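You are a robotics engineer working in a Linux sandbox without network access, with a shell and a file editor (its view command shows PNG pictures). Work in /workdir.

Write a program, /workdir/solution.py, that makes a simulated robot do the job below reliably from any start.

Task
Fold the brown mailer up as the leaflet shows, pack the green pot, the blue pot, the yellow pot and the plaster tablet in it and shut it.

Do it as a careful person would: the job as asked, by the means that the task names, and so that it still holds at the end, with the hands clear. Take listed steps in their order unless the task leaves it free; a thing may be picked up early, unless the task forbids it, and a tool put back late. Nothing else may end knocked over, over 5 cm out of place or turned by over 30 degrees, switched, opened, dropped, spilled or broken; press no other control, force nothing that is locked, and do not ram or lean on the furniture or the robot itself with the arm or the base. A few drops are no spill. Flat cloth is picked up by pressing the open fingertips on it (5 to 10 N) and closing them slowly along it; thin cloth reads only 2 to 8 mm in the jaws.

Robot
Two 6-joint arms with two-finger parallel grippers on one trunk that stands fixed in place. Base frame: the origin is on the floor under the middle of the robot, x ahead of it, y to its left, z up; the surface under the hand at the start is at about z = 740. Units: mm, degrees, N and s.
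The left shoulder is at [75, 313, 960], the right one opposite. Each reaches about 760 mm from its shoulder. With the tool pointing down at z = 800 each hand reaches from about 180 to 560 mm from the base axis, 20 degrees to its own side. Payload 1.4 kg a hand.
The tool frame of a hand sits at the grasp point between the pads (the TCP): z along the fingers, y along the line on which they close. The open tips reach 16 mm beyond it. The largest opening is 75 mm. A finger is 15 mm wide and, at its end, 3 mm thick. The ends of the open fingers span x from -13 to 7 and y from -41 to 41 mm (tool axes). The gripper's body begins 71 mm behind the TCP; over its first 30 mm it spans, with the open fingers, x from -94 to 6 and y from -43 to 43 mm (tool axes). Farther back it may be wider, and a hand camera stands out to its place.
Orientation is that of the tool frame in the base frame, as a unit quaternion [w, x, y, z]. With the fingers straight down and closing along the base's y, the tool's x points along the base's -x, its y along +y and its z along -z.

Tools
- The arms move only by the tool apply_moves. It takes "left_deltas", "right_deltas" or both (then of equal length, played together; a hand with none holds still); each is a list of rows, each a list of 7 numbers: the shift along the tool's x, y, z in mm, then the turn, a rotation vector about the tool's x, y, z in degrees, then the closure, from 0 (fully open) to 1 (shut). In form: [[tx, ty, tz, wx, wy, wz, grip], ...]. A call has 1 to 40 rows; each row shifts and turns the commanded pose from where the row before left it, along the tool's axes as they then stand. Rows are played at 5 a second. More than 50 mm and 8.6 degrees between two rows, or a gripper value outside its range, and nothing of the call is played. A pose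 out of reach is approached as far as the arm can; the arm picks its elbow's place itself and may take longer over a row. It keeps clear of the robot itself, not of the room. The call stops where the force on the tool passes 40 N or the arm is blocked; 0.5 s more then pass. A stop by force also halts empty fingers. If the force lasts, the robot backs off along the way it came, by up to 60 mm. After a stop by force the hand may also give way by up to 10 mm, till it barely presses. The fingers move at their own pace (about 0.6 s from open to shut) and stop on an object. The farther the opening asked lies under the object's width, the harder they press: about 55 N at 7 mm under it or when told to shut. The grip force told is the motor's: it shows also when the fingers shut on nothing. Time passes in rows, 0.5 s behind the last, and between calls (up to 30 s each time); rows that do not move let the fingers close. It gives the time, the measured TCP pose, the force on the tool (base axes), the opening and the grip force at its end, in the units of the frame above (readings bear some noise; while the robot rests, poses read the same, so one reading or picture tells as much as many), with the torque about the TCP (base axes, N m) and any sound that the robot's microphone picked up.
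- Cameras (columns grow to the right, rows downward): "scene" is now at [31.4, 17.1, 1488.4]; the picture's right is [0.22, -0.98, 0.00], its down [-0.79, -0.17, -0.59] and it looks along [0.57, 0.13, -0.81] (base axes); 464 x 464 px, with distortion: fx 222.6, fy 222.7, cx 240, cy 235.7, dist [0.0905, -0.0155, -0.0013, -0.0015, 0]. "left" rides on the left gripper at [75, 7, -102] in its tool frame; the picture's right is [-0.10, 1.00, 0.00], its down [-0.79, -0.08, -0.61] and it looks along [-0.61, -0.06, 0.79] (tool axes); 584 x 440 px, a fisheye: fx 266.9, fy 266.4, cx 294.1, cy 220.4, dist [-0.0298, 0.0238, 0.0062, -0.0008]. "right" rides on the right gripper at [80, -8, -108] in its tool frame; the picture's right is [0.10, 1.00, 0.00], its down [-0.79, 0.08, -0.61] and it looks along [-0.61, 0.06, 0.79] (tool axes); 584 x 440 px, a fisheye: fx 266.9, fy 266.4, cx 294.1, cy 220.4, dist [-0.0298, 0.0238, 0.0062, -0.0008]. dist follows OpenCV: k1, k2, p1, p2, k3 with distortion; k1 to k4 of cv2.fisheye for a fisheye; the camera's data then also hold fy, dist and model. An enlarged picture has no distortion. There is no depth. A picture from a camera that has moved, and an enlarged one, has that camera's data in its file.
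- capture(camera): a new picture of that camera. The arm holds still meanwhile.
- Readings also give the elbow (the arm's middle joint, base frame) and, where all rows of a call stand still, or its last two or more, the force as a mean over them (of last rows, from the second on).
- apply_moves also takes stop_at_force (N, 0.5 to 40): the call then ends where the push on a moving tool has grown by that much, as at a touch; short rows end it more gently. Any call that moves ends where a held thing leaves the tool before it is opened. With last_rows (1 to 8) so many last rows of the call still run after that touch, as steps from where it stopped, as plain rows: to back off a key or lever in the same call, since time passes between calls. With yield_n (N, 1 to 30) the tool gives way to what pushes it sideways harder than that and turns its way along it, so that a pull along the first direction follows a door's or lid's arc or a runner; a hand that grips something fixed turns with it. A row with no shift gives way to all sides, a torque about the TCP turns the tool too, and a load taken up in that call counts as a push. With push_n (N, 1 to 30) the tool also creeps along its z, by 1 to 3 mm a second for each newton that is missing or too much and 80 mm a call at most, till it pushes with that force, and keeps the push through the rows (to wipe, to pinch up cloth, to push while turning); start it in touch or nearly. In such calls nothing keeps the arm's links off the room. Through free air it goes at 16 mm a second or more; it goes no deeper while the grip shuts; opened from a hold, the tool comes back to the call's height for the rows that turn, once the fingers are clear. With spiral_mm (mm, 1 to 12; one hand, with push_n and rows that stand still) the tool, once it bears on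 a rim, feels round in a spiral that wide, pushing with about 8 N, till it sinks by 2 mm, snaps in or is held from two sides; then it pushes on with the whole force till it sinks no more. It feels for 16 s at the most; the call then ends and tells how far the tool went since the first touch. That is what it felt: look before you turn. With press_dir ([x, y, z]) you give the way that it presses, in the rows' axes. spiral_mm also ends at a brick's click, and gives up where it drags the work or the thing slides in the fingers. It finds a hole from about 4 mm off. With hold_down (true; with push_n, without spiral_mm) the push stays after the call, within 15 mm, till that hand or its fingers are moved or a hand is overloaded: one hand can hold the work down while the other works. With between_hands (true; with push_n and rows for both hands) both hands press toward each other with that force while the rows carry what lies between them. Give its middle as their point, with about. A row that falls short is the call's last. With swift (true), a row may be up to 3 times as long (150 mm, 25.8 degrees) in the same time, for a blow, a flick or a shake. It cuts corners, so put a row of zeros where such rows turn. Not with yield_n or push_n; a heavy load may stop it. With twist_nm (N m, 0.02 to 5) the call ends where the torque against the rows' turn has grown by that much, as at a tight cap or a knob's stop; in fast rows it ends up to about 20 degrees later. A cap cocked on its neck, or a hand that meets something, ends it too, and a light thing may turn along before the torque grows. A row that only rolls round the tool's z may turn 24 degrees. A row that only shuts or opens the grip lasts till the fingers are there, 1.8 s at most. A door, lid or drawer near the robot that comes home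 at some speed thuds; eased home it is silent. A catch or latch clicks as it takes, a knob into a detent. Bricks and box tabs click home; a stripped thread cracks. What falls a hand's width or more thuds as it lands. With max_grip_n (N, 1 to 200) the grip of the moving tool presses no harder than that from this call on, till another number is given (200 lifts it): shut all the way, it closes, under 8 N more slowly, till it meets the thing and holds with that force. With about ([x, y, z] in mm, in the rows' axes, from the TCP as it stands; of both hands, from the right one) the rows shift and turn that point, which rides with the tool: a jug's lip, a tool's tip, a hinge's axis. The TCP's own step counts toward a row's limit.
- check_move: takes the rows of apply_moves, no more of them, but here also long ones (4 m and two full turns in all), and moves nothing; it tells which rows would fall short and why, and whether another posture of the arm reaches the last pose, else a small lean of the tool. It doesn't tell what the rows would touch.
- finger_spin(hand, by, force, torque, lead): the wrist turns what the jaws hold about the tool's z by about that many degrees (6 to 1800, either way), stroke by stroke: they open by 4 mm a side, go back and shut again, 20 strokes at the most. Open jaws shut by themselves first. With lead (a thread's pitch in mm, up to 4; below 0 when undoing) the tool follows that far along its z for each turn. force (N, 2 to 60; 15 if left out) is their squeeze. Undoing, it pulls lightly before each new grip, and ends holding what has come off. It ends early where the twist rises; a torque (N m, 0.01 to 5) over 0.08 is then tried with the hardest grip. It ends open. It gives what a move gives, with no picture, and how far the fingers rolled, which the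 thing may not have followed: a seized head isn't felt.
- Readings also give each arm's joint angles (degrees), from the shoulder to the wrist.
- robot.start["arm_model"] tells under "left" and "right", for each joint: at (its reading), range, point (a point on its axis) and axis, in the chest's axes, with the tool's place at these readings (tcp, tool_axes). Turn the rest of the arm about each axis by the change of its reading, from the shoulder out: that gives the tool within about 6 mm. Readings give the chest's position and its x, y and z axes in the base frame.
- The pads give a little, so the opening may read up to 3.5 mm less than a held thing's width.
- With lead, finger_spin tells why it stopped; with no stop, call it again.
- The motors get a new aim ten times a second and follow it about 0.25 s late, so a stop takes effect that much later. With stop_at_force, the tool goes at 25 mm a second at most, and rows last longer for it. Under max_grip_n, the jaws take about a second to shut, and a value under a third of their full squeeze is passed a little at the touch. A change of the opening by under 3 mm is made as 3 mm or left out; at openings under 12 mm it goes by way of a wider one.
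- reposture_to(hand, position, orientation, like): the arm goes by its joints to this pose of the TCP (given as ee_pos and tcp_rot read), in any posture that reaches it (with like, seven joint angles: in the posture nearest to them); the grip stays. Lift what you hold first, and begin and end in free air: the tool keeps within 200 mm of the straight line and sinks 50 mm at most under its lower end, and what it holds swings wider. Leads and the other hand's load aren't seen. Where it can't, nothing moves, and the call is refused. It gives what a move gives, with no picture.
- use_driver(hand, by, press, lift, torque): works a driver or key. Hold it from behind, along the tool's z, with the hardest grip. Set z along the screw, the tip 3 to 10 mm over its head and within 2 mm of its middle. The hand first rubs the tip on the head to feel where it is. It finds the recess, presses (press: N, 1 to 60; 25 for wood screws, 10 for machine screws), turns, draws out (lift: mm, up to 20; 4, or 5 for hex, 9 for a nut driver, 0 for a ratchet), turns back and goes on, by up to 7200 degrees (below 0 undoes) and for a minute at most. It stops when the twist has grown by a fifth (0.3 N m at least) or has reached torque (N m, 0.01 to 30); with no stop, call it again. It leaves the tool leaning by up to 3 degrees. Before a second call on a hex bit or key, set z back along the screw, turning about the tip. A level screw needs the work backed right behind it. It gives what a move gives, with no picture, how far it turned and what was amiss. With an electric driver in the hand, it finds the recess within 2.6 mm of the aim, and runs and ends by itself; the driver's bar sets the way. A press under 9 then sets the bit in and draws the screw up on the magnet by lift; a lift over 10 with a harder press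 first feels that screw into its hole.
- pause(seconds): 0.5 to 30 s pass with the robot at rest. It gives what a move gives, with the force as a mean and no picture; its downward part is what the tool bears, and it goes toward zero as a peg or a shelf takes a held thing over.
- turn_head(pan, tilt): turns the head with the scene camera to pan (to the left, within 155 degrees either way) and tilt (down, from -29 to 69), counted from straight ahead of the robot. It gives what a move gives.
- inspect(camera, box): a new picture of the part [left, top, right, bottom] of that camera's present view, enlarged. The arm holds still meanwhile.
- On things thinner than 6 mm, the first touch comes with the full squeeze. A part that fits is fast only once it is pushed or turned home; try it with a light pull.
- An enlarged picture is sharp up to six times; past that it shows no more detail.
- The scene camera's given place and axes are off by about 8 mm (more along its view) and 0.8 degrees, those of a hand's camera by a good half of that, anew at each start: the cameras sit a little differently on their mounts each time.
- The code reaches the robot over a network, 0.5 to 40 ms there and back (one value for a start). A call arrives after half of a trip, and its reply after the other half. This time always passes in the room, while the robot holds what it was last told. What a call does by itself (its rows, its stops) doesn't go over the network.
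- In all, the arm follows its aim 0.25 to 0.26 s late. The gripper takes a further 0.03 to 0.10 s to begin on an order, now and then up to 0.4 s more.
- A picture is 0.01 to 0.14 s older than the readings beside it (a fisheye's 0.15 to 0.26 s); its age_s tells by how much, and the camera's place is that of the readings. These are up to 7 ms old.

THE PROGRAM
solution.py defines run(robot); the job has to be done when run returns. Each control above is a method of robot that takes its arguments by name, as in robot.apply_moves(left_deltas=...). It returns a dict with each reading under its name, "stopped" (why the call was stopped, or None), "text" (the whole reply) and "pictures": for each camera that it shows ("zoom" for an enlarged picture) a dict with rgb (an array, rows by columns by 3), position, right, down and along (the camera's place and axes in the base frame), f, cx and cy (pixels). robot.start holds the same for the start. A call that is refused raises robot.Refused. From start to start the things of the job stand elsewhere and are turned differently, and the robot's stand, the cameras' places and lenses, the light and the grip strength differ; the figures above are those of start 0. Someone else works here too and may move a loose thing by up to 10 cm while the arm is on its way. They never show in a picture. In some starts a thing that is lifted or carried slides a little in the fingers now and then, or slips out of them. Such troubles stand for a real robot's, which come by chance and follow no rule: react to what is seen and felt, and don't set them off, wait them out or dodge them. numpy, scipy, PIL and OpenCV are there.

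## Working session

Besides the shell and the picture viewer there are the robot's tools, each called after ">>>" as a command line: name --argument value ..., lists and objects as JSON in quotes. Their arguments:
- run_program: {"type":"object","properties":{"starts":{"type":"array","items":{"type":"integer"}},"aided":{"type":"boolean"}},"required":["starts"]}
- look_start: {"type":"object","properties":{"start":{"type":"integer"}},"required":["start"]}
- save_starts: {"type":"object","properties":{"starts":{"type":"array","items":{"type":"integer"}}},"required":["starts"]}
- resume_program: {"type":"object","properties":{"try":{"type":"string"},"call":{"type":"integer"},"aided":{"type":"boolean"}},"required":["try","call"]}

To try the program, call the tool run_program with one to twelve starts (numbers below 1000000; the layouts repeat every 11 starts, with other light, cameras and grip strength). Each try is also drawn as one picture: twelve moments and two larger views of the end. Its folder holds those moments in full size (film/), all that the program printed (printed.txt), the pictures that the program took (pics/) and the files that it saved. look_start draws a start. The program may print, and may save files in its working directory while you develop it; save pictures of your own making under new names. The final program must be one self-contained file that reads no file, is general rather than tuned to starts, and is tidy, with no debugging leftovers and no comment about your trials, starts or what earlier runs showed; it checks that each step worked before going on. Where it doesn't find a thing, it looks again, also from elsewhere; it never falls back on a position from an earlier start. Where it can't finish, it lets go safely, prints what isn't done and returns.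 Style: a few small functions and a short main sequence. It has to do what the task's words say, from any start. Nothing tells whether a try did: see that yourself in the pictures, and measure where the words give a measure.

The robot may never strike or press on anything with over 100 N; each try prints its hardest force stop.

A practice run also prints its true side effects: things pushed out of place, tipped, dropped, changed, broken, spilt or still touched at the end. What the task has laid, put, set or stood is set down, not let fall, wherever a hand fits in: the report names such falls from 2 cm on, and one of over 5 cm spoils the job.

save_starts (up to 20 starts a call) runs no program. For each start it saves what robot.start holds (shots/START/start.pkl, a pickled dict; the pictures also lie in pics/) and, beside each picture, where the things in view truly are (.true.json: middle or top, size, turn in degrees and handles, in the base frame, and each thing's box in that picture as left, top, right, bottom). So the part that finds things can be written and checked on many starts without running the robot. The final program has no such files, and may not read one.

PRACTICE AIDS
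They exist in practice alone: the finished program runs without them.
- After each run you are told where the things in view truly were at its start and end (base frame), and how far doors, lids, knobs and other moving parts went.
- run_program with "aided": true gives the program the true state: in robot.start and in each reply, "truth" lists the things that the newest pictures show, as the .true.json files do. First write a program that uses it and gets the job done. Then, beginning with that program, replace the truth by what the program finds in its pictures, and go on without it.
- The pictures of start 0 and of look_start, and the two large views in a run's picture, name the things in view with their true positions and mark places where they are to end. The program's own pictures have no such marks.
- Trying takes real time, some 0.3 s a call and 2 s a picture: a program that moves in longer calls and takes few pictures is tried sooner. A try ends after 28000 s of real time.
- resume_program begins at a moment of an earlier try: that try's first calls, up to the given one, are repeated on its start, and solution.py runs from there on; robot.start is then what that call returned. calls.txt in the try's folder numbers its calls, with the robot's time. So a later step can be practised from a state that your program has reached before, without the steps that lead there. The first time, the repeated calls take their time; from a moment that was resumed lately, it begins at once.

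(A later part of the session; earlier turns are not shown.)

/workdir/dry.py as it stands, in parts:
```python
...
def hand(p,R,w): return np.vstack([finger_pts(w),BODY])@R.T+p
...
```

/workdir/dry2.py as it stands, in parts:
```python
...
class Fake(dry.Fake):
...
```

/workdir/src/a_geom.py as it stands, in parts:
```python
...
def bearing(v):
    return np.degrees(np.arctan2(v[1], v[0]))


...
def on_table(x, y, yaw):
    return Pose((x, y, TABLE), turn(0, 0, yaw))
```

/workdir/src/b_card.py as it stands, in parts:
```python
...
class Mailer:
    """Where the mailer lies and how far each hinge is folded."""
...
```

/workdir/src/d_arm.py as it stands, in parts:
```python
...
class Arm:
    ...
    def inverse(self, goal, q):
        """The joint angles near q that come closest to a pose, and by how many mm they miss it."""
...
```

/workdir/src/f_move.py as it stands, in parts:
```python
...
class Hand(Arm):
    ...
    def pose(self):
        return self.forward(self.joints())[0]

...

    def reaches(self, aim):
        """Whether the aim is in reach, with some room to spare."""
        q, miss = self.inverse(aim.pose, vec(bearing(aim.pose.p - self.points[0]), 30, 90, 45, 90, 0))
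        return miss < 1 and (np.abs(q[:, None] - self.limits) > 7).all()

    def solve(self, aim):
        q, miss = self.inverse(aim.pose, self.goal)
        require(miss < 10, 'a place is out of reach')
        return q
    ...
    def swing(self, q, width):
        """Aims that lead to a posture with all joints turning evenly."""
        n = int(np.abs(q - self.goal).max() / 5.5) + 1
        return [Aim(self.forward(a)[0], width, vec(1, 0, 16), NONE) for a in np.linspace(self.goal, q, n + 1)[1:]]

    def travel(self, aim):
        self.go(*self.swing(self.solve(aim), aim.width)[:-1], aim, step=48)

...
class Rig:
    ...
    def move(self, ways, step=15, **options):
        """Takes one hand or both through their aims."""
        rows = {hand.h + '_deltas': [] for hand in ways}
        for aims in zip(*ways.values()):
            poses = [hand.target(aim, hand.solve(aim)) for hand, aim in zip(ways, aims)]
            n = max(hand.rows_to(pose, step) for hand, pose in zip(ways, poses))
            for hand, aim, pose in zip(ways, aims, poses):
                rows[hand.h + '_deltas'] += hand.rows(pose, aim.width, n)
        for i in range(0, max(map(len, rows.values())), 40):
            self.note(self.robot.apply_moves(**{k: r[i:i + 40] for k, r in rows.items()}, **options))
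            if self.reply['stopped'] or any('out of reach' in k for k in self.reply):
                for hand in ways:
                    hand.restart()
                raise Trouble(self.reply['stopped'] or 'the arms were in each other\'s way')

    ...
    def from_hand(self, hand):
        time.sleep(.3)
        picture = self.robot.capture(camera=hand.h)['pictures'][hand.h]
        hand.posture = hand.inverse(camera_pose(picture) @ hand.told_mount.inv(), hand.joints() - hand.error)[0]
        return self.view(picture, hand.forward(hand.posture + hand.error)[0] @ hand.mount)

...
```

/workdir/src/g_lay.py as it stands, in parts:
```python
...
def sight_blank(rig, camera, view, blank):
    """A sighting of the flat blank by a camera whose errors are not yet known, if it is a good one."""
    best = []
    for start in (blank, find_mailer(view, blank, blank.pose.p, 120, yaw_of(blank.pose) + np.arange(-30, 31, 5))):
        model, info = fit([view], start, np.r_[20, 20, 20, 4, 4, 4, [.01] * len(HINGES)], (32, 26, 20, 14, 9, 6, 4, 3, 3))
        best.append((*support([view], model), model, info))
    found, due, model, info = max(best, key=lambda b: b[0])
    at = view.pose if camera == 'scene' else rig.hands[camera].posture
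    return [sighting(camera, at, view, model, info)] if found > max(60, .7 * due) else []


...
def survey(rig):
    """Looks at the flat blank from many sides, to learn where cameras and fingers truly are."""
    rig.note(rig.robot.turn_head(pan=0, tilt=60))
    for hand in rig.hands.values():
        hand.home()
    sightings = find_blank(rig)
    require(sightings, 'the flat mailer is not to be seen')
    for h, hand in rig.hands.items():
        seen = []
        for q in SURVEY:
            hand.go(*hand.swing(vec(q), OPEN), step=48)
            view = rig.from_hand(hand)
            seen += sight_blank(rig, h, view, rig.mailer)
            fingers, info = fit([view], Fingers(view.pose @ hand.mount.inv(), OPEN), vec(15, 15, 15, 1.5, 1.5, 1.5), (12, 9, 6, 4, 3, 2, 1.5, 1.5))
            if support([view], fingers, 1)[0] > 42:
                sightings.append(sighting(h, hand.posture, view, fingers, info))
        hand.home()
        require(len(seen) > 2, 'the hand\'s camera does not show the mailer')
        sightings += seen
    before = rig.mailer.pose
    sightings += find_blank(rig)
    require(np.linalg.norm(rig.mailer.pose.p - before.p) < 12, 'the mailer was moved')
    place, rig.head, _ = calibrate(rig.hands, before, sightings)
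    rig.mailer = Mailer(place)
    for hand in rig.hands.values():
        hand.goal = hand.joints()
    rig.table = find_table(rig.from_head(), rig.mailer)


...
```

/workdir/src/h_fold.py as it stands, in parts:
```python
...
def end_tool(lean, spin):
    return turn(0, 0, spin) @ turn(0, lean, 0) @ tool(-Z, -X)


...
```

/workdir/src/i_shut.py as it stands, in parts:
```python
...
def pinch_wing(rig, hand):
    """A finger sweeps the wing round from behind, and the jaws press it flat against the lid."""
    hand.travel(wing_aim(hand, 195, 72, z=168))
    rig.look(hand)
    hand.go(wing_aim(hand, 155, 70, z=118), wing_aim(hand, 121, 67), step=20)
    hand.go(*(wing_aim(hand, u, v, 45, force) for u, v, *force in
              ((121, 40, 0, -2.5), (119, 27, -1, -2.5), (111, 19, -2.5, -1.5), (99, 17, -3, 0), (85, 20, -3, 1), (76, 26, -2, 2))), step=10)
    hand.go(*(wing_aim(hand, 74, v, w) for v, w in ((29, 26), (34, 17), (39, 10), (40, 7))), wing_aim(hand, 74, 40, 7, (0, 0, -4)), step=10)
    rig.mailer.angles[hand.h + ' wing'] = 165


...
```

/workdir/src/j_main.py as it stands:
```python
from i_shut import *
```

```bash
cd /workdir; cat > t12.py <<'EOF'
from dry2 import *
f=Fake(0); rig=Rig(f); left,right=rig.hands[L],rig.hands[R]
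def sol(hand,aim):
    q,miss=hand.inverse(aim.pose,vec(bearing(aim.pose.p-hand.points[0]),30,90,45,90,0)); return np.round(q).astype(int),round(miss)
for x,y in((400,25),(400,0),(400,-45),(435,-45),(370,0)):
  rig.mailer=Mailer(on_table(x,y,-90))
  print(x,y,*[sol(h,h.at(p,end_tool(l,s),0)) for h in(left,) for p,l,s in(((173,-80,80),33,10),((173,80,80),33,0),((75,45,20),33,0),((76,2,100),40,4),((76,2,36),40,4))])
EOF
python3 t12.py
```

```text
400 25 (array([ -7,  23, 127,  41,  59,  70]), 0) (array([-5, 45, 88, 50, 57, 84]), 0) (array([  9,  46, 105,  24,  57, 101]), 0) (array([  8,  31, 112,  34,  50,  95]), 0) (array([  8,  41, 114,  22,  50,  95]), 0)
400 0 (array([ -2,  22, 128,  37,  58,  76]), 0) (array([-1, 44, 90, 47, 57, 88]), 0) (array([ 13,  46, 104,  22,  58, 105]), 0) (array([ 12,  31, 112,  30,  50, 100]), 0) (array([ 12,  41, 114,  18,  50, 100]), 0)
400 -45 (array([  7,  21, 129,  31,  57,  87]), 0) (array([ 5, 43, 91, 42, 57, 96]), 0) (array([ 19,  47, 102,  19,  59, 112]), 0) (array([ 18,  32, 111,  25,  52, 109]), 0) (array([ 18,  42, 112,  13,  52, 109]), 0)
435 -45 (array([  7,  27, 120,  35,  57,  86]), 0) (array([ 4, 50, 78, 49, 57, 95]), 0) (array([ 18,  53,  90,  26,  59, 111]), 0) (array([ 17,  38, 100,  31,  51, 107]), 0) (array([ 17,  47, 102,  20,  51, 107]), 0)
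370 0 (array([ -2,  17, 135,  35,  58,  76]), 0) (array([ -1,  39, 100,  42,  57,  88]), 0) (array([ 14,  42, 113,  16,  58, 106]), 0) (array([ 13,  26, 120,  26,  51, 101]), 0) (array([ 13,  37, 122,  13,  51, 101]), 0)
```

```bash
cd /workdir; python3 - <<'EOF'
s=open('src/f_move.py').read()
s=s.replace('''    def reaches(self, aim):
        """Whether the aim is in reach, with some room to spare."""
        q, miss = self.inverse(aim.pose, vec(bearing(aim.pose.p - self.points[0]), 30, 90, 45, 90, 0))
        return miss < 1 and (np.abs(q[:, None] - self.limits) > 7).all()

    def solve(self, aim):
        q, miss = self.inverse(aim.pose, self.goal)
''','''    def facing(self, aim):
        return vec(bearing(aim.pose.p - self.points[0]), 30, 90, 45, 90, 0)

    def reaches(self, aim):
        """Whether the aim is in reach, with some room to spare."""
        q, miss = self.inverse(aim.pose, self.facing(aim))
        return miss < 1 and (np.abs(q[:, None] - self.limits) > 7).all()

    def solve(self, aim, near):
        q, miss = self.inverse(aim.pose, near)
''').replace("self.swing(self.solve(aim), aim.width)","self.swing(self.solve(aim, self.facing(aim)), aim.width)").replace("hand.solve(aim))","hand.solve(aim, hand.goal))")
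s=s.replace("hand.posture = ","hand.seen_from = ").replace("hand.posture","hand.seen_from")
open('src/f_move.py','w').write(s)
s=open('src/g_lay.py').read().replace(".posture",".seen_from"); open('src/g_lay.py','w').write(s)
s=open('src/i_shut.py').read().replace("195, 72, z=168","195, 72, z=140").replace("155, 70, z=118","155, 70, z=110"); open('src/i_shut.py','w').write(s)
EOF
(python3 dry2.py 435 -45 > d1.txt &  python3 dry2.py 400 25 10 10 4 >d2.txt; wait); cat d1.txt d2.txt
```

```text
   cmd  lift_front 86 {'gap': (-14, 'body', 'body', 7)}
   cmd  lift_front 93 {'gap': (-14, 'body', 'body', 0)}
cmd 435.0 -45.0 (0, 0, 0) calls 143 time 366
phys 435.0 -45.0 (0, 0, 0) calls 143 time 339
   cmd  lift_front 86 {'gap': (-13, 'body', 'body', 7)}
   cmd  lift_front 93 {'gap': (-12, 'body', 'body', 0)}
cmd 400.0 25.0 [10.0, 10.0, 4.0] calls 143 time 366
phys 400.0 25.0 [10.0, 10.0, 4.0] calls 143 time 338
```

>>> run_program --starts '[0,1,8,3]' --aided true

```text
start 0: the program ran to its end; ended at 135 s after 84 calls; force stops 0; side effects: none; picture: runs/070_start0/film.png
truly, at the start (base frame, mm): brown mailer middle [416.0, 61.0, 741.0], turned -94.0 degrees; green pot middle [593.0, 257.0, 754.0], turned 108.0 degrees; brown mailer inside top [420.0, 60.0, 743.0], turned -94.0 degrees; blue pot middle [528.0, 335.0, 754.0], turned 101.0 degrees; yellow pot middle [586.0, -125.0, 754.0], turned 15.0 degrees; plaster tablet middle [559.0, -211.0, 750.0], turned -95.0 degrees; tall blue weir middle [500.0, -400.0, 784.0], turned -90.0 degrees; middle yellow weir middle [500.0, -440.0, 779.0], turned -90.0 degrees; trap lid middle [388.0, -595.0, 753.0], turned -90.0 degrees; low green weir middle [500.0, -360.0, 774.0], turned -90.0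 degrees; trap tank middle [570.0, -609.0, 792.0], turned -90.0 degrees; brown mailer left inner wall middle [428.0, 246.0, 741.0], turned to 0.0 degrees (shut 90.0, open 0.0); brown mailer right inner wall middle [404.0, -125.0, 741.0], turned to 0.0 degrees (shut 90.0, open 0.0); brown mailer left wall top middle [426.0, 218.0, 741.0], turned to 0.0 degrees (shut 90.0, open 0.0); plate middle [680.0, 690.0, 831.0], turned 90.0 degrees; brown mailer left front ear middle [351.0, 186.0, 741.0], turned to -0.0 degrees (shut 90.0, open 0.0)
truly, at the end (base frame, mm): brown mailer middle [410.0, 48.0, 742.0], turned -97.0 degrees; green pot middle [593.0, 257.0, 754.0], turned 108.0 degrees; brown mailer inside top [414.0, 47.0, 743.0], turned -97.0 degrees; blue pot middle [528.0, 335.0, 754.0], turned 101.0 degrees; yellow pot middle [505.0, -276.0, 754.0], turned 0.0 degrees; plaster tablet middle [559.0, -211.0, 750.0], turned -95.0 degrees; brown mailer front wall middle [337.0, 57.0, 742.0], turned to 1.3 degrees (shut 90.0, open 0.0); brown mailer left front ear middle [354.0, 177.0, 742.0], turned to 0.0 degrees (shut 90.0, open 0.0); brown mailer left outer wall middle [427.0, 176.0, 742.0], turned to 0.2 degrees (shut 90.0, open 0.0); brown mailer back wall middle [485.0, 38.0, 742.0], turned to -0.0 degrees (shut 90.0, open 0.0); brown mailer left wall top middle [431.0, 204.0, 742.0], turned to -0.0 degrees (shut 90.0, open 0.0); brown mailer right inner wall middle [386.0, -137.0, 742.0], turned to -0.0 degrees (shut 90.0, open 0.0); brown mailer left back ear middle [499.0, 158.0, 742.0], turned to 0.1 degrees (shut 90.0, open 0.0); brown mailer right wall top middle [390.0, -109.0, 742.0], turned to -0.0 degrees (shut 90.0, open 0.0); brown mailer right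 back ear middle [467.0, -82.0, 742.0], turned to 0.3 degrees (shut 90.0, open 0.0); brown mailer left inner wall middle [435.0, 232.0, 742.0], turned to -0.0 degrees (shut 90.0, open 0.0)
truly, parts that move: brown mailer left inner wall turns from 90 (shut) to 0 (open) degrees: 0 at the start, 0 to 0 on the way, -0 at the end; brown mailer right inner wall turns from 90 (shut) to 0 (open) degrees: 0 at the start, 0 to 0 on the way, -0 at the end; brown mailer left wall top turns from 90 (shut) to 0 (open) degrees: 0 at the start, 0 to 0 on the way, -0 at the end; brown mailer left front ear turns from 90 (shut) to 0 (open) degrees: -0 at the start, -0 to -0 on the way, 0 at the end; brown mailer left outer wall turns from 90 (shut) to 0 (open) degrees: -0 at the start, -0 to 0.2 on the way, 0.2 at the end; brown mailer left back ear turns from 90 (shut) to 0 (open) degrees: 0 at the start, 0 to 0.1 on the way, 0.1 at the end; brown mailer left lid wing turns from 90 (shut) to 0 (open) degrees: 0 at the start, 0 to 0 on the way, 0 at the end; brown mailer back wall turns from 90 (shut) to 0 (open) degrees: -0 at the start, -0 to 0.1 on the way, -0 at the end
TROUBLE walls the front edge did not come up

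start 1: the program ran to its end; ended at 262 s after 145 calls; force stops 0; side effects: post box front is still touched; picture: runs/070_start1/film.png
truly, at the start (base frame, mm): brown mailer middle [437.0, 119.0, 741.0], turned -81.0 degrees; green pot middle [666.0, 391.0, 754.0], turned 88.0 degrees; brown mailer inside top [441.0, 119.0, 743.0], turned -81.0 degrees; blue pot middle [406.0, 400.0, 754.0], turned 85.0 degrees; yellow pot middle [614.0, -112.0, 754.0], turned -114.0 degrees; plaster tablet middle [485.0, -141.0, 750.0], turned -28.0 degrees; trap lid middle [438.0, -545.0, 753.0], turned -90.0 degrees; brown mailer left front ear middle [345.0, 226.0, 741.0], turned to -0.0 degrees (shut 90.0, open 0.0); brown mailer left wall top middle [411.0, 274.0, 741.0], turned to 0.0 degrees (shut 90.0, open 0.0); brown mailer left inner wall middle [407.0, 302.0, 741.0], turned to 0.0 degrees (shut 90.0, open 0.0); middle yellow weir middle [550.0, -390.0, 779.0], turned -90.0 degrees; brown mailer left outer wall middle [416.0, 246.0, 741.0], turned to -0.0 degrees (shut 90.0, open 0.0); tall blue weir middle [550.0, -350.0, 784.0], turned -90.0 degrees; low green weir middle [550.0, -310.0, 774.0], turned -90.0 degrees; brown mailer front wall middle [363.0, 107.0, 741.0], turned to 0.0 degrees (shut 90.0, open 0.0); brown mailer left back ear middle [489.0, 250.0, 741.0], turned to 0.0 degrees (shut 90.0, open 0.0)
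truly, at the end (base frame, mm): brown mailer middle [396.0, 32.0, 742.0], turned -89.0 degrees; brown mailer inside top [400.0, 32.0, 743.0], turned -89.0 degrees; blue pot middle [406.0, 400.0, 754.0], turned 85.0 degrees; yellow pot middle [435.0, -299.0, 754.0], turned -133.0 degrees; plaster tablet middle [526.0, -226.0, 750.0], turned -80.0 degrees; brown mailer front wall middle [345.0, 31.0, 767.0], turned to 85.6 degrees (shut 90.0, open 0.0); brown mailer left front ear middle [340.0, 152.0, 765.0], turned to -5.2 degrees (shut 90.0, open 0.0); brown mailer right inner wall middle [400.0, -154.0, 743.0], turned to 0.2 degrees (shut 90.0, open 0.0); brown mailer right wall top middle [399.0, -126.0, 742.0], turned to 0.3 degrees (shut 90.0, open 0.0); brown mailer left outer wall middle [393.0, 161.0, 742.0], turned to 0.9 degrees (shut 90.0, open 0.0); brown mailer right back ear middle [471.0, -88.0, 747.0], turned to -1.4 degrees (shut 90.0, open 0.0); brown mailer right outer wall middle [398.0, -97.0, 742.0], turned to 0.8 degrees (shut 90.0, open 0.0); brown mailer left wall top middle [392.0, 190.0, 742.0], turned to -0.0 degrees (shut 90.0, open 0.0); brown mailer back wall middle [469.0, 33.0, 748.0], turned to 14.6 degrees (shut 90.0, open 0.0); brown mailer right front ear middle [368.0, -66.0, 767.0], turned to 98.5 degrees (shut 90.0, open 0.0); brown mailer right lid wing middle [543.0, -75.0, 767.0], turned to 1.2 degrees (shut 90.0, open 0.0)
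truly, parts that move: brown mailer left front ear turns from 90 (shut) to 0 (open) degrees: -0 at the start, -17.8 to -0 on the way, -5.2 at the end; brown mailer left wall top turns from 90 (shut) to 0 (open) degrees: 0 at the start, 0 to 0 on the way, -0 at the end; brown mailer left inner wall turns from 90 (shut) to 0 (open) degrees: 0 at the start, 0 to 0 on the way, -0 at the end; brown mailer left outer wall turns from 90 (shut) to 0 (open) degrees: -0 at the start, -0 to 1.2 on the way, 0.9 at the end; brown mailer front wall turns from 90 (shut) to 0 (open) degrees: 0 at the start, 0 to 144.5 on the way, 85.6 at the end; brown mailer left back ear turns from 90 (shut) to 0 (open) degrees: 0 at the start, 0 to 0.6 on the way, 0.6 at the end; brown mailer back wall turns from 90 (shut) to 0 (open) degrees: -0 at the start, -0 to 41.1 on the way, 14.6 at the end; brown mailer lid turns from 90 (shut) to 0 (open) degrees: -0 at the start, -0.1 to 1 on the way, 0.4 at the end
TROUBLE earsR the right back ear does not stay in

start 8: the program ran to its end; ended at 148 s after 94 calls; force stops 0; side effects: none; picture: runs/070_start8/film.png
truly, at the start (base frame, mm): brown mailer middle [362.0, 94.0, 741.0], turned -127.0 degrees; green pot middle [274.0, 293.0, 754.0], turned 148.0 degrees; brown mailer inside top [365.0, 92.0, 743.0], turned -127.0 degrees; blue pot middle [394.0, 297.0, 754.0], turned 88.0 degrees; yellow pot middle [589.0, -264.0, 754.0], turned 10.0 degrees; plaster tablet middle [337.0, -213.0, 750.0], turned 156.0 degrees; brown mailer right wall top middle [267.0, -33.0, 741.0], turned to 0.0 degrees (shut 90.0, open 0.0); brown mailer right inner wall middle [251.0, -55.0, 741.0], turned to 0.0 degrees (shut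 90.0, open 0.0); brown mailer right outer wall middle [285.0, -9.0, 741.0], turned to -0.0 degrees (shut 90.0, open 0.0); brown mailer right back ear middle [348.0, -47.0, 741.0], turned to 0.0 degrees (shut 90.0, open 0.0); brown mailer right front ear middle [231.0, 41.0, 741.0], turned to -0.0 degrees (shut 90.0, open 0.0); brown mailer left front ear middle [375.0, 235.0, 741.0], turned to -0.0 degrees (shut 90.0, open 0.0); brown mailer right lid wing middle [415.0, -83.0, 741.0], turned to 0.0 degrees (shut 90.0, open 0.0); brown mailer front wall middle [302.0, 138.0, 741.0], turned to 0.0 degrees (shut 90.0, open 0.0); brown mailer back wall middle [422.0, 50.0, 741.0], turned to -0.0 degrees (shut 90.0, open 0.0); brown mailer left outer wall middle [439.0, 198.0, 741.0], turned to -0.0 degrees (shut 90.0, open 0.0)
truly, at the end (base frame, mm): brown mailer middle [399.0, 35.0, 742.0], turned -108.0 degrees; green pot middle [274.0, 293.0, 754.0], turned 148.0 degrees; brown mailer inside top [403.0, 34.0, 743.0], turned -108.0 degrees; blue pot middle [399.0, 339.0, 754.0], turned 94.0 degrees; yellow pot middle [589.0, -264.0, 754.0], turned 10.0 degrees; plaster tablet middle [334.0, -315.0, 750.0], turned 89.0 degrees; brown mailer front wall middle [329.0, 59.0, 742.0], turned to 1.3 degrees (shut 90.0, open 0.0); brown mailer left outer wall middle [440.0, 158.0, 742.0], turned to 0.2 degrees (shut 90.0, open 0.0); brown mailer left front ear middle [368.0, 173.0, 742.0], turned to 0.0 degrees (shut 90.0, open 0.0); brown mailer back wall middle [470.0, 12.0, 742.0], turned to -0.0 degrees (shut 90.0, open 0.0); brown mailer right inner wall middle [340.0, -141.0, 742.0], turned to -0.0 degrees (shut 90.0, open 0.0); brown mailer left wall top middle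 [449.0, 185.0, 742.0], turned to -0.0 degrees (shut 90.0, open 0.0); brown mailer left back ear middle [507.0, 127.0, 742.0], turned to 1.0 degrees (shut 90.0, open 0.0); brown mailer right back ear middle [430.0, -102.0, 742.0], turned to 0.6 degrees (shut 90.0, open 0.0); brown mailer right wall top middle [349.0, -114.0, 742.0], turned to -0.0 degrees (shut 90.0, open 0.0); brown mailer left inner wall middle [458.0, 212.0, 742.0], turned to -0.0 degrees (shut 90.0, open 0.0)
truly, parts that move: brown mailer right wall top turns from 90 (shut) to 0 (open) degrees: 0 at the start, 0 to 0 on the way, -0 at the end; brown mailer right inner wall turns from 90 (shut) to 0 (open) degrees: 0 at the start, 0 to 0 on the way, -0 at the end; brown mailer right outer wall turns from 90 (shut) to 0 (open) degrees: -0 at the start, -0 to 0.7 on the way, 0.7 at the end; brown mailer right back ear turns from 90 (shut) to 0 (open) degrees: 0 at the start, 0 to 0.6 on the way, 0.6 at the end; brown mailer right front ear turns from 90 (shut) to 0 (open) degrees: -0 at the start, -0 to -0 on the way, -0 at the end; brown mailer left front ear turns from 90 (shut) to 0 (open) degrees: -0 at the start, -0 to -0 on the way, 0 at the end; brown mailer right lid wing turns from 90 (shut) to 0 (open) degrees: 0 at the start, 0 to 0.4 on the way, 0.4 at the end; brown mailer front wall turns from 90 (shut) to 0 (open) degrees: 0 at the start, 0 to 1.3 on the way, 1.3 at the end
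TROUBLE walls the front edge did not come up

start 3: the program ran to its end; ended at 214 s after 139 calls; force stops 1, the hardest at 40 N; side effects: post box lid is still touched; picture: runs/070_start3/film.png
truly, at the start (base frame, mm): brown mailer middle [546.0, 142.0, 741.0], turned 94.0 degrees; green pot middle [653.0, 344.0, 754.0], turned 71.0 degrees; brown mailer inside top [542.0, 142.0, 743.0], turned 94.0 degrees; blue pot middle [538.0, 375.0, 754.0], turned 69.0 degrees; yellow pot middle [485.0, -148.0, 754.0], turned -66.0 degrees; plaster tablet middle [590.0, -258.0, 750.0], turned 106.0 degrees; brown mailer right lid wing middle [391.0, 241.0, 741.0], turned to 0.0 degrees (shut 90.0, open 0.0); brown mailer tuck flap middle [330.0, 126.0, 741.0], turned to -0.0 degrees (shut 90.0, open 0.0); brown mailer lid middle [399.0, 131.0, 741.0], turned to -0.0 degrees (shut 90.0, open 0.0); trap lid middle [438.0, -595.0, 753.0], turned -90.0 degrees; middle yellow weir middle [550.0, -440.0, 779.0], turned -90.0 degrees; brown mailer right back ear middle [465.0, 257.0, 741.0], turned to 0.0 degrees (shut 90.0, open 0.0); tall blue weir middle [550.0, -400.0, 784.0], turned -90.0 degrees; brown mailer back wall middle [472.0, 136.0, 741.0], turned to -0.0 degrees (shut 90.0, open 0.0); low green weir middle [550.0, -360.0, 774.0], turned -90.0 degrees; brown mailer right outer wall middle [537.0, 270.0, 741.0], turned to -0.0 degrees (shut 90.0, open 0.0)
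truly, at the end (base frame, mm): brown mailer middle [427.0, 89.0, 742.0], turned -143.0 degrees; green pot middle [340.0, 367.0, 754.0], turned 81.0 degrees; brown mailer inside top [429.0, 86.0, 743.0], turned -143.0 degrees; blue pot middle [411.0, 332.0, 754.0], turned 66.0 degrees; yellow pot middle [513.0, -267.0, 754.0], turned -78.0 degrees; plaster tablet middle [590.0, -258.0, 750.0], turned 106.0 degrees; brown mailer front wall middle [382.0, 148.0, 742.0], turned to 0.8 degrees (shut 90.0, open 0.0); brown mailer right lid wing middle [429.0, -96.0, 742.0], turned to 1.0 degrees (shut 90.0, open 0.0); brown mailer right back ear middle [375.0, -43.0, 742.0], turned to 1.1 degrees (shut 90.0, open 0.0); brown mailer back wall middle [472.0, 29.0, 742.0], turned to -0.1 degrees (shut 90.0, open 0.0); brown mailer lid middle [516.0, -29.0, 741.0], turned to 0.1 degrees (shut 90.0, open 0.0); brown mailer left front ear middle [479.0, 220.0, 742.0], turned to 0.7 degrees (shut 90.0, open 0.0); brown mailer right outer wall middle [324.0, 11.0, 742.0], turned to 0.0 degrees (shut 90.0, open 0.0); brown mailer left outer wall middle [530.0, 167.0, 742.0], turned to 0.2 degrees (shut 90.0, open 0.0); brown mailer tuck flap middle [558.0, -84.0, 742.0], turned to 0.7 degrees (shut 90.0, open 0.0); brown mailer right front ear middle [286.0, 74.0, 742.0], turned to 0.5 degrees (shut 90.0, open 0.0)
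truly, parts that move: brown mailer right lid wing turns from 90 (shut) to 0 (open) degrees: 0 at the start, 0 to 1 on the way, 1 at the end; brown mailer tuck flap turns from 90 (shut) to 0 (open) degrees: -0 at the start, -0 to 0.7 on the way, 0.7 at the end; brown mailer lid turns from 90 (shut) to 0 (open) degrees: -0 at the start, -0 to 0.1 on the way, 0.1 at the end; brown mailer right back ear turns from 90 (shut) to 0 (open) degrees: 0 at the start, 0 to 1.1 on the way, 1.1 at the end; brown mailer back wall turns from 90 (shut) to 0 (open) degrees: -0 at the start, -0.1 to 0.1 on the way, -0.1 at the end; brown mailer right outer wall turns from 90 (shut) to 0 (open) degrees: -0 at the start, -0 to 0.2 on the way, 0 at the end; brown mailer right inner wall turns from 90 (shut) to 0 (open) degrees: 0 at the start, 0 to 0 on the way, -0 at the end; brown mailer right wall top turns from 90 (shut) to 0 (open) degrees: 0 at the start, -0.1 to 0 on the way, -0 at the end
TROUBLE square stopped in row 12 (left hand): the force on the tool passed its limit at 40 N (the readings are from
```

```bash
cd /workdir; for s in 0 8; do echo "--- $s"; grep -v "survey\|pick\|park\|carry\|search" runs/070_start$s/log.txt | cut -c1-150 | tail -n +3; done; echo; grep -v "survey\|pick\|park\|carry\|search\|drag" runs/070_start1/log.txt | cut -c1-150 | tail -n +6
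```

```text
--- 0
58@94 look lay_square - q0.97 [412  59 -94] err [-0.1  0.   0.1] 
59@97   . drag 230 l [89 32 58] off [-1  2  1] w0.0 F 10
60@100   . drag 230 r [89 57 58] off [-3 -1  1] w0.0 F 12
61@102   . drag 231 l [89 32  3] off [ 0 -3  0] w0.0 F 13
61@102   . drag 231 r [89 58  3] off [-3 -2  0] w0.0 F 12
62@104   . drag 232 l [64 34  3] off [ 0 -3  1] w0.0 F 16
62@104   . drag 232 r [116  34   3] off [-1 -3  1] w0.0 F 12
63@106   . drag 233 l [64 34 58] off [ 2  0 -1] w0.0 F 3
63@106   . drag 233 r [116  34  58] off [-1 -2  0] w0.0 F 5
64@106 look lay_square - q0.98 [406  46 -98] err [ 0.5 -0.1 -0.6] 
65@107 == done square 11:30:19
66@107 look raise_walls - q0.98 [406  46 -98] err [ 0.3 -0.2 -0.6] 
67@107 look lay_square - q0.98 [406  46 -98] err [ 0.3 -0.2 -0.6] 
68@110   . lift_front 79 l [  42 -112   55] off [ 1 -2 -1] w63.7 F 4
70@110 look lift_front l q0.95 [406  44 -98] err [-0.1 -1.5 -0.8] 
71@114   . lift_front 81 r [42 82 70] off [-1  0  2] w0.0 F 5
72@116   . lift_front 82 r [42 82  3] off [ 2 -6 -4] w0.0 F 23
74@116 look lift_front l q0.93 [406  44 -98] err [ 0.1 -1.5 -0.8] 
75@118   . lift_front 84 l [  42 -111   -1] off [-1 -2  3] w63.6 F 8
76@121   . lift_front 86 l [  42 -100    2] off [-1  1  1] w64.1 F 8
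77@125   . lift_front 93 l [ 42 -91  53] off [ 0 30 24] w63.7 F 5
78@126   . lift_front 95 r [42 82  3] off [-1 -5  0] w0.0 F 15
79@128   . lift_front 96 l [ 42 -28  91] off [-2 10 10] w63.7 F 5
80@131   . lift_front 97 l [ 42 -27  92] off [-1  9  9] w0.0 F 1
81@134   . lift_front 98 r [220  82 120] off [ 1 -2 -2] w0.0 F 1
81@134 TROUBLE walls the front edge did not come up
--- 8
62@100 look lay_square - q0.97 [ 358  106 -125] err [-0.2  0.  -0. ] 
63@102   . drag 230 l [83  9 58] off [-2 -1  0] w0.0 F 3
64@106   . drag 230 r [82 81 58] off [0 1 0] w0.0 F 1
65@108   . drag 231 l [83  9  3] off [-2 -2  0] w0.0 F 13
65@108   . drag 231 r [83 81  3] off [1 0 2] w0.0 F 13
66@110   . drag 232 l [50 49  3] off [-1  2  1] w0.0 F 18
66@110   . drag 232 r [ 74 179   3] off [ 2 -1  1] w0.0 F 14
67@112   . drag 233 l [50 49 58] off [ 1 -1  1] w0.0 F 3
67@112   . drag 233 r [ 74 179  58] off [ 0 -1 -1] w0.0 F 3
68@112 look lay_square - q0.98 [ 389   61 -113] err [-0.1 -0.9 -0.6] 
69@113   . drag 230 l [86 18 58] off [ 0 -1  2] w0.0 F 11
70@114   . drag 230 r [86 72 58] off [ 1  0 -3] w0.0 F 7
71@116   . drag 231 l [86 18  3] off [ 0 -2  0] w0.0 F 12
71@116   . drag 231 r [86 72  3] off [ 1 -1  1] w0.0 F 13
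72@117   . drag 232 l [72 20  3] off [-2 -1  1] w0.0 F 14
72@117   . drag 232 r [ 87 104   3] off [ 2 -1  1] w0.0 F 13
73@119   . drag 233 l [72 20 58] off [ 1 -2 -1] w0.0 F 4
73@119   . drag 233 r [ 87 104  58] off [ 0 -1 -2] w0.0 F 3
74@119 look lay_square - q0.99 [ 397   48 -107] err [ 0.  -0.4 -0.8] 
75@120 == done square 11:30:58
76@120 look raise_walls - q0.99 [ 397   48 -107] err [-0.2 -0.4 -0.8] 
77@120 look lay_square - q0.99 [ 397   48 -107] err [-0.3 -0.4 -0.8] 
78@124   . lift_front 79 l [  42 -112   55] off [ 1 -2 -1] w64.0 F 2
80@124 look lift_front l q0.89 [ 397   46 -107] err [-0.2 -2.6 -0.9] 
81@127   . lift_front 81 r [42 82 70] off [ 0 -2  0] w0.0 F 3
82@130   . lift_front 82 r [42 82  3] off [ 4 -7 -2] w0.0 F 25
84@130 look lift_front l q0.88 [ 397   46 -107] err [ 0.1 -2.6 -0.9] 
85@132   . lift_front 84 l [  42 -111   -1] off [ 0 -1  3] w63.8 F 11
86@134   . lift_front 86 l [  42 -100    2] off [1 0 1] w64.6 F 7
87@138   . lift_front 93 l [ 42 -91  53] off [ 3 36 28] w64.0 F 4
88@139   . lift_front 95 r [42 82  3] off [ 0 -6  1] w0.0 F 16
89@142   . lift_front 96 l [ 42 -28  91] off [ 1 10  8] w64.0 F 4
90@144   . lift_front 97 l [ 42 -27  92] off [ 0 10 12] w0.0 F 4
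91@147   . lift_front 98 r [220  82 120] off [ 0 -1 -3] w0.0 F 5
91@147 TROUBLE walls the front edge did not come up

93@149 look lay_square - q0.98 [447  41 -98] err [-0.   0.2 -0.2] 
94@150 == done square 11:31:40
95@150 look raise_walls - q0.98 [447  41 -98] err [-0.1  0.2 -0.2] 
96@150 look lay_square - q0.98 [447  41 -98] err [-0.1  0.2 -0.2] 
97@153   . lift_front 79 l [  42 -112   55] off [ 1 -3 -1] w64.0 F 5
99@153 look lift_front l q0.97 [448  41 -99] err [ 0.6  0.2 -0.4] 
100@156   . lift_front 81 r [42 82 70] off [-1  0  1] w0.0 F 15
101@159   . lift_front 82 r [42 82  3] off [ 2 -5 -4] w0.0 F 23
103@159 look lift_front l q0.96 [448  41 -99] err [ 0.8  0.2 -0.4] 
104@162   . lift_front 84 l [  42 -111   -1] off [ 0 -1  2] w63.7 F 7
105@164   . lift_front 86 l [  42 -100    1] off [-1  1  1] w64.5 F 7
106@168   . lift_front 93 l [ 42 -91  52] off [-1  8  3] w64.2 F 5
107@169   . lift_front 95 r [42 82  3] off [ 0 -4  0] w0.0 F 17
108@171   . lift_front 96 l [ 42 -28  91] off [  0 -18 -13] w64.2 F 8
109@174   . lift_front 97 l [ 42 -27  92] off [ 0 -6 -3] w2.6 F 5
110@177   . lift_front 98 r [220  82 120] off [ 2  0 -3] w0.0 F 9
111@185   . crease_back 117 l [137 -21  49] off [  4  -6 -17] w2.6 F 15
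113@197   . crease_back 121 l [ 11 -99  39] off [-1  0  1] w2.6 F 3
114@199   . crease_back 123 l [  11 -102   21] off [ 3 -3  7] w2.6 F 22
115@199 look crease_back - q0.70 [397  31 -90] err [ 1.1  0.4 -0.4] F86 B64/17 Lfe2/-5
117@209   . crease_back 117 l [155  57  53] off [  4  -5 -23] w2.6 F 16
119@222   . crease_back 121 l [ 34 -44  48] off [-1  0  0] w2.6 F 5
120@224   . crease_back 123 l [ 34 -48  29] off [ 5 -6  1] w2.6 F 12
121@224 look crease_back - q0.73 [395  29 -90] err [ 0.6  0.1 -0.5] F86 B62/17 Lfe2/-5 Rfe-5?
122@225 == done walls 11:35:26
123@231   . fold_ear 151 r [171 -81  80] off [ 1  0 -1] w0.0 F 5
126@231 look fold_ear r q0.50* [398  25 -90] err [ 4.1 -4.4 -0.7] F85 B61/17 lid5? flap6? Lfe2/-5 Rfe-5
127@234   . fold_ear 153 r [126 -81  20] off [ 3 -4 -2] w0.0 F 3
128@238   . fold_ear 154 r [ 75 -44  20] off [0 1 0] w0.0 F 8
130@244   . fold_ear 156 r [197 -34  70] off [0 1 1] w0.0 F 3
132@244 look fold_ear r q0.52 [399  25 -89] err [ 2.4 -4.   0.1] F86 B59/16 lid6? flap8? Lfe2/-5 Rfe99 Rbe-5/1
133@247   . fold_ear 151 r [171  90  80] off [1 1 0] w0.0 F 11
135@247 look fold_ear r q0.61 [398  28 -89] err [ 2.1 -1.5 -0.2] F84 B58/16 lid8? flap8? Lfe3/-5 Rfe97 Rbe-5/1
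136@250   . fold_ear 153 r [126  91  20] off [ 0 -1  1] w0.0 F 3
137@254   . fold_ear 154 r [75 54 20] off [-2 13  6] w0.0 F 8
139@260   . fold_ear 156 r [197  44  70] off [ 2 -2 -3] w0.0 F 3
142@260 look fold_ear r q0.42* [399  25 -90] err [ 3.3 -4.3 -0.3] F85 B58/15 lid10? flap7? Lfe2/-5 Rfe98
142@260 TROUBLE earsR the right back ear does not stay in
```

```bash
cd /workdir; grep -n "^def " steps.py
```

```text
2:def park(b,h,P,Q,yaw=None):
9:def drag(b,M0,M1,turn,N=14):
18:def lift(b,U=-40,lean=30,T=50):
32:def held(h,x,y,az,beta,theta,F=(0,0,0),U=-40,r=20,lean=30,dz=0):
34:def pitch(b):
41:def grip(b,h):
44:def hold(b,beta,theta,N=10):
47:def look(b,cam):
54:def mir(h,Q):
57:def ears(b,h,order=('front','back')):
66:def roll(b,h):
81:def names(h): n='R' if h==R else 'L'; return (n+'outer',n+'wall top',n+'inner',n+'front ear',n+'back ear','front','back','lid')
82:def backup(b):
91:def tilt(b,h,ang,N=0):
94:def roll2(b,h,V=-20):
107:def sidetool(b,h,V=-20,vl=15):
110:def precrease(b,h):
118:def roll3(b,h):
128:def roll4(b,h):
140:def nudge(b,h):
145:def rails(b,h,N=12,lam=38,u=76):
```

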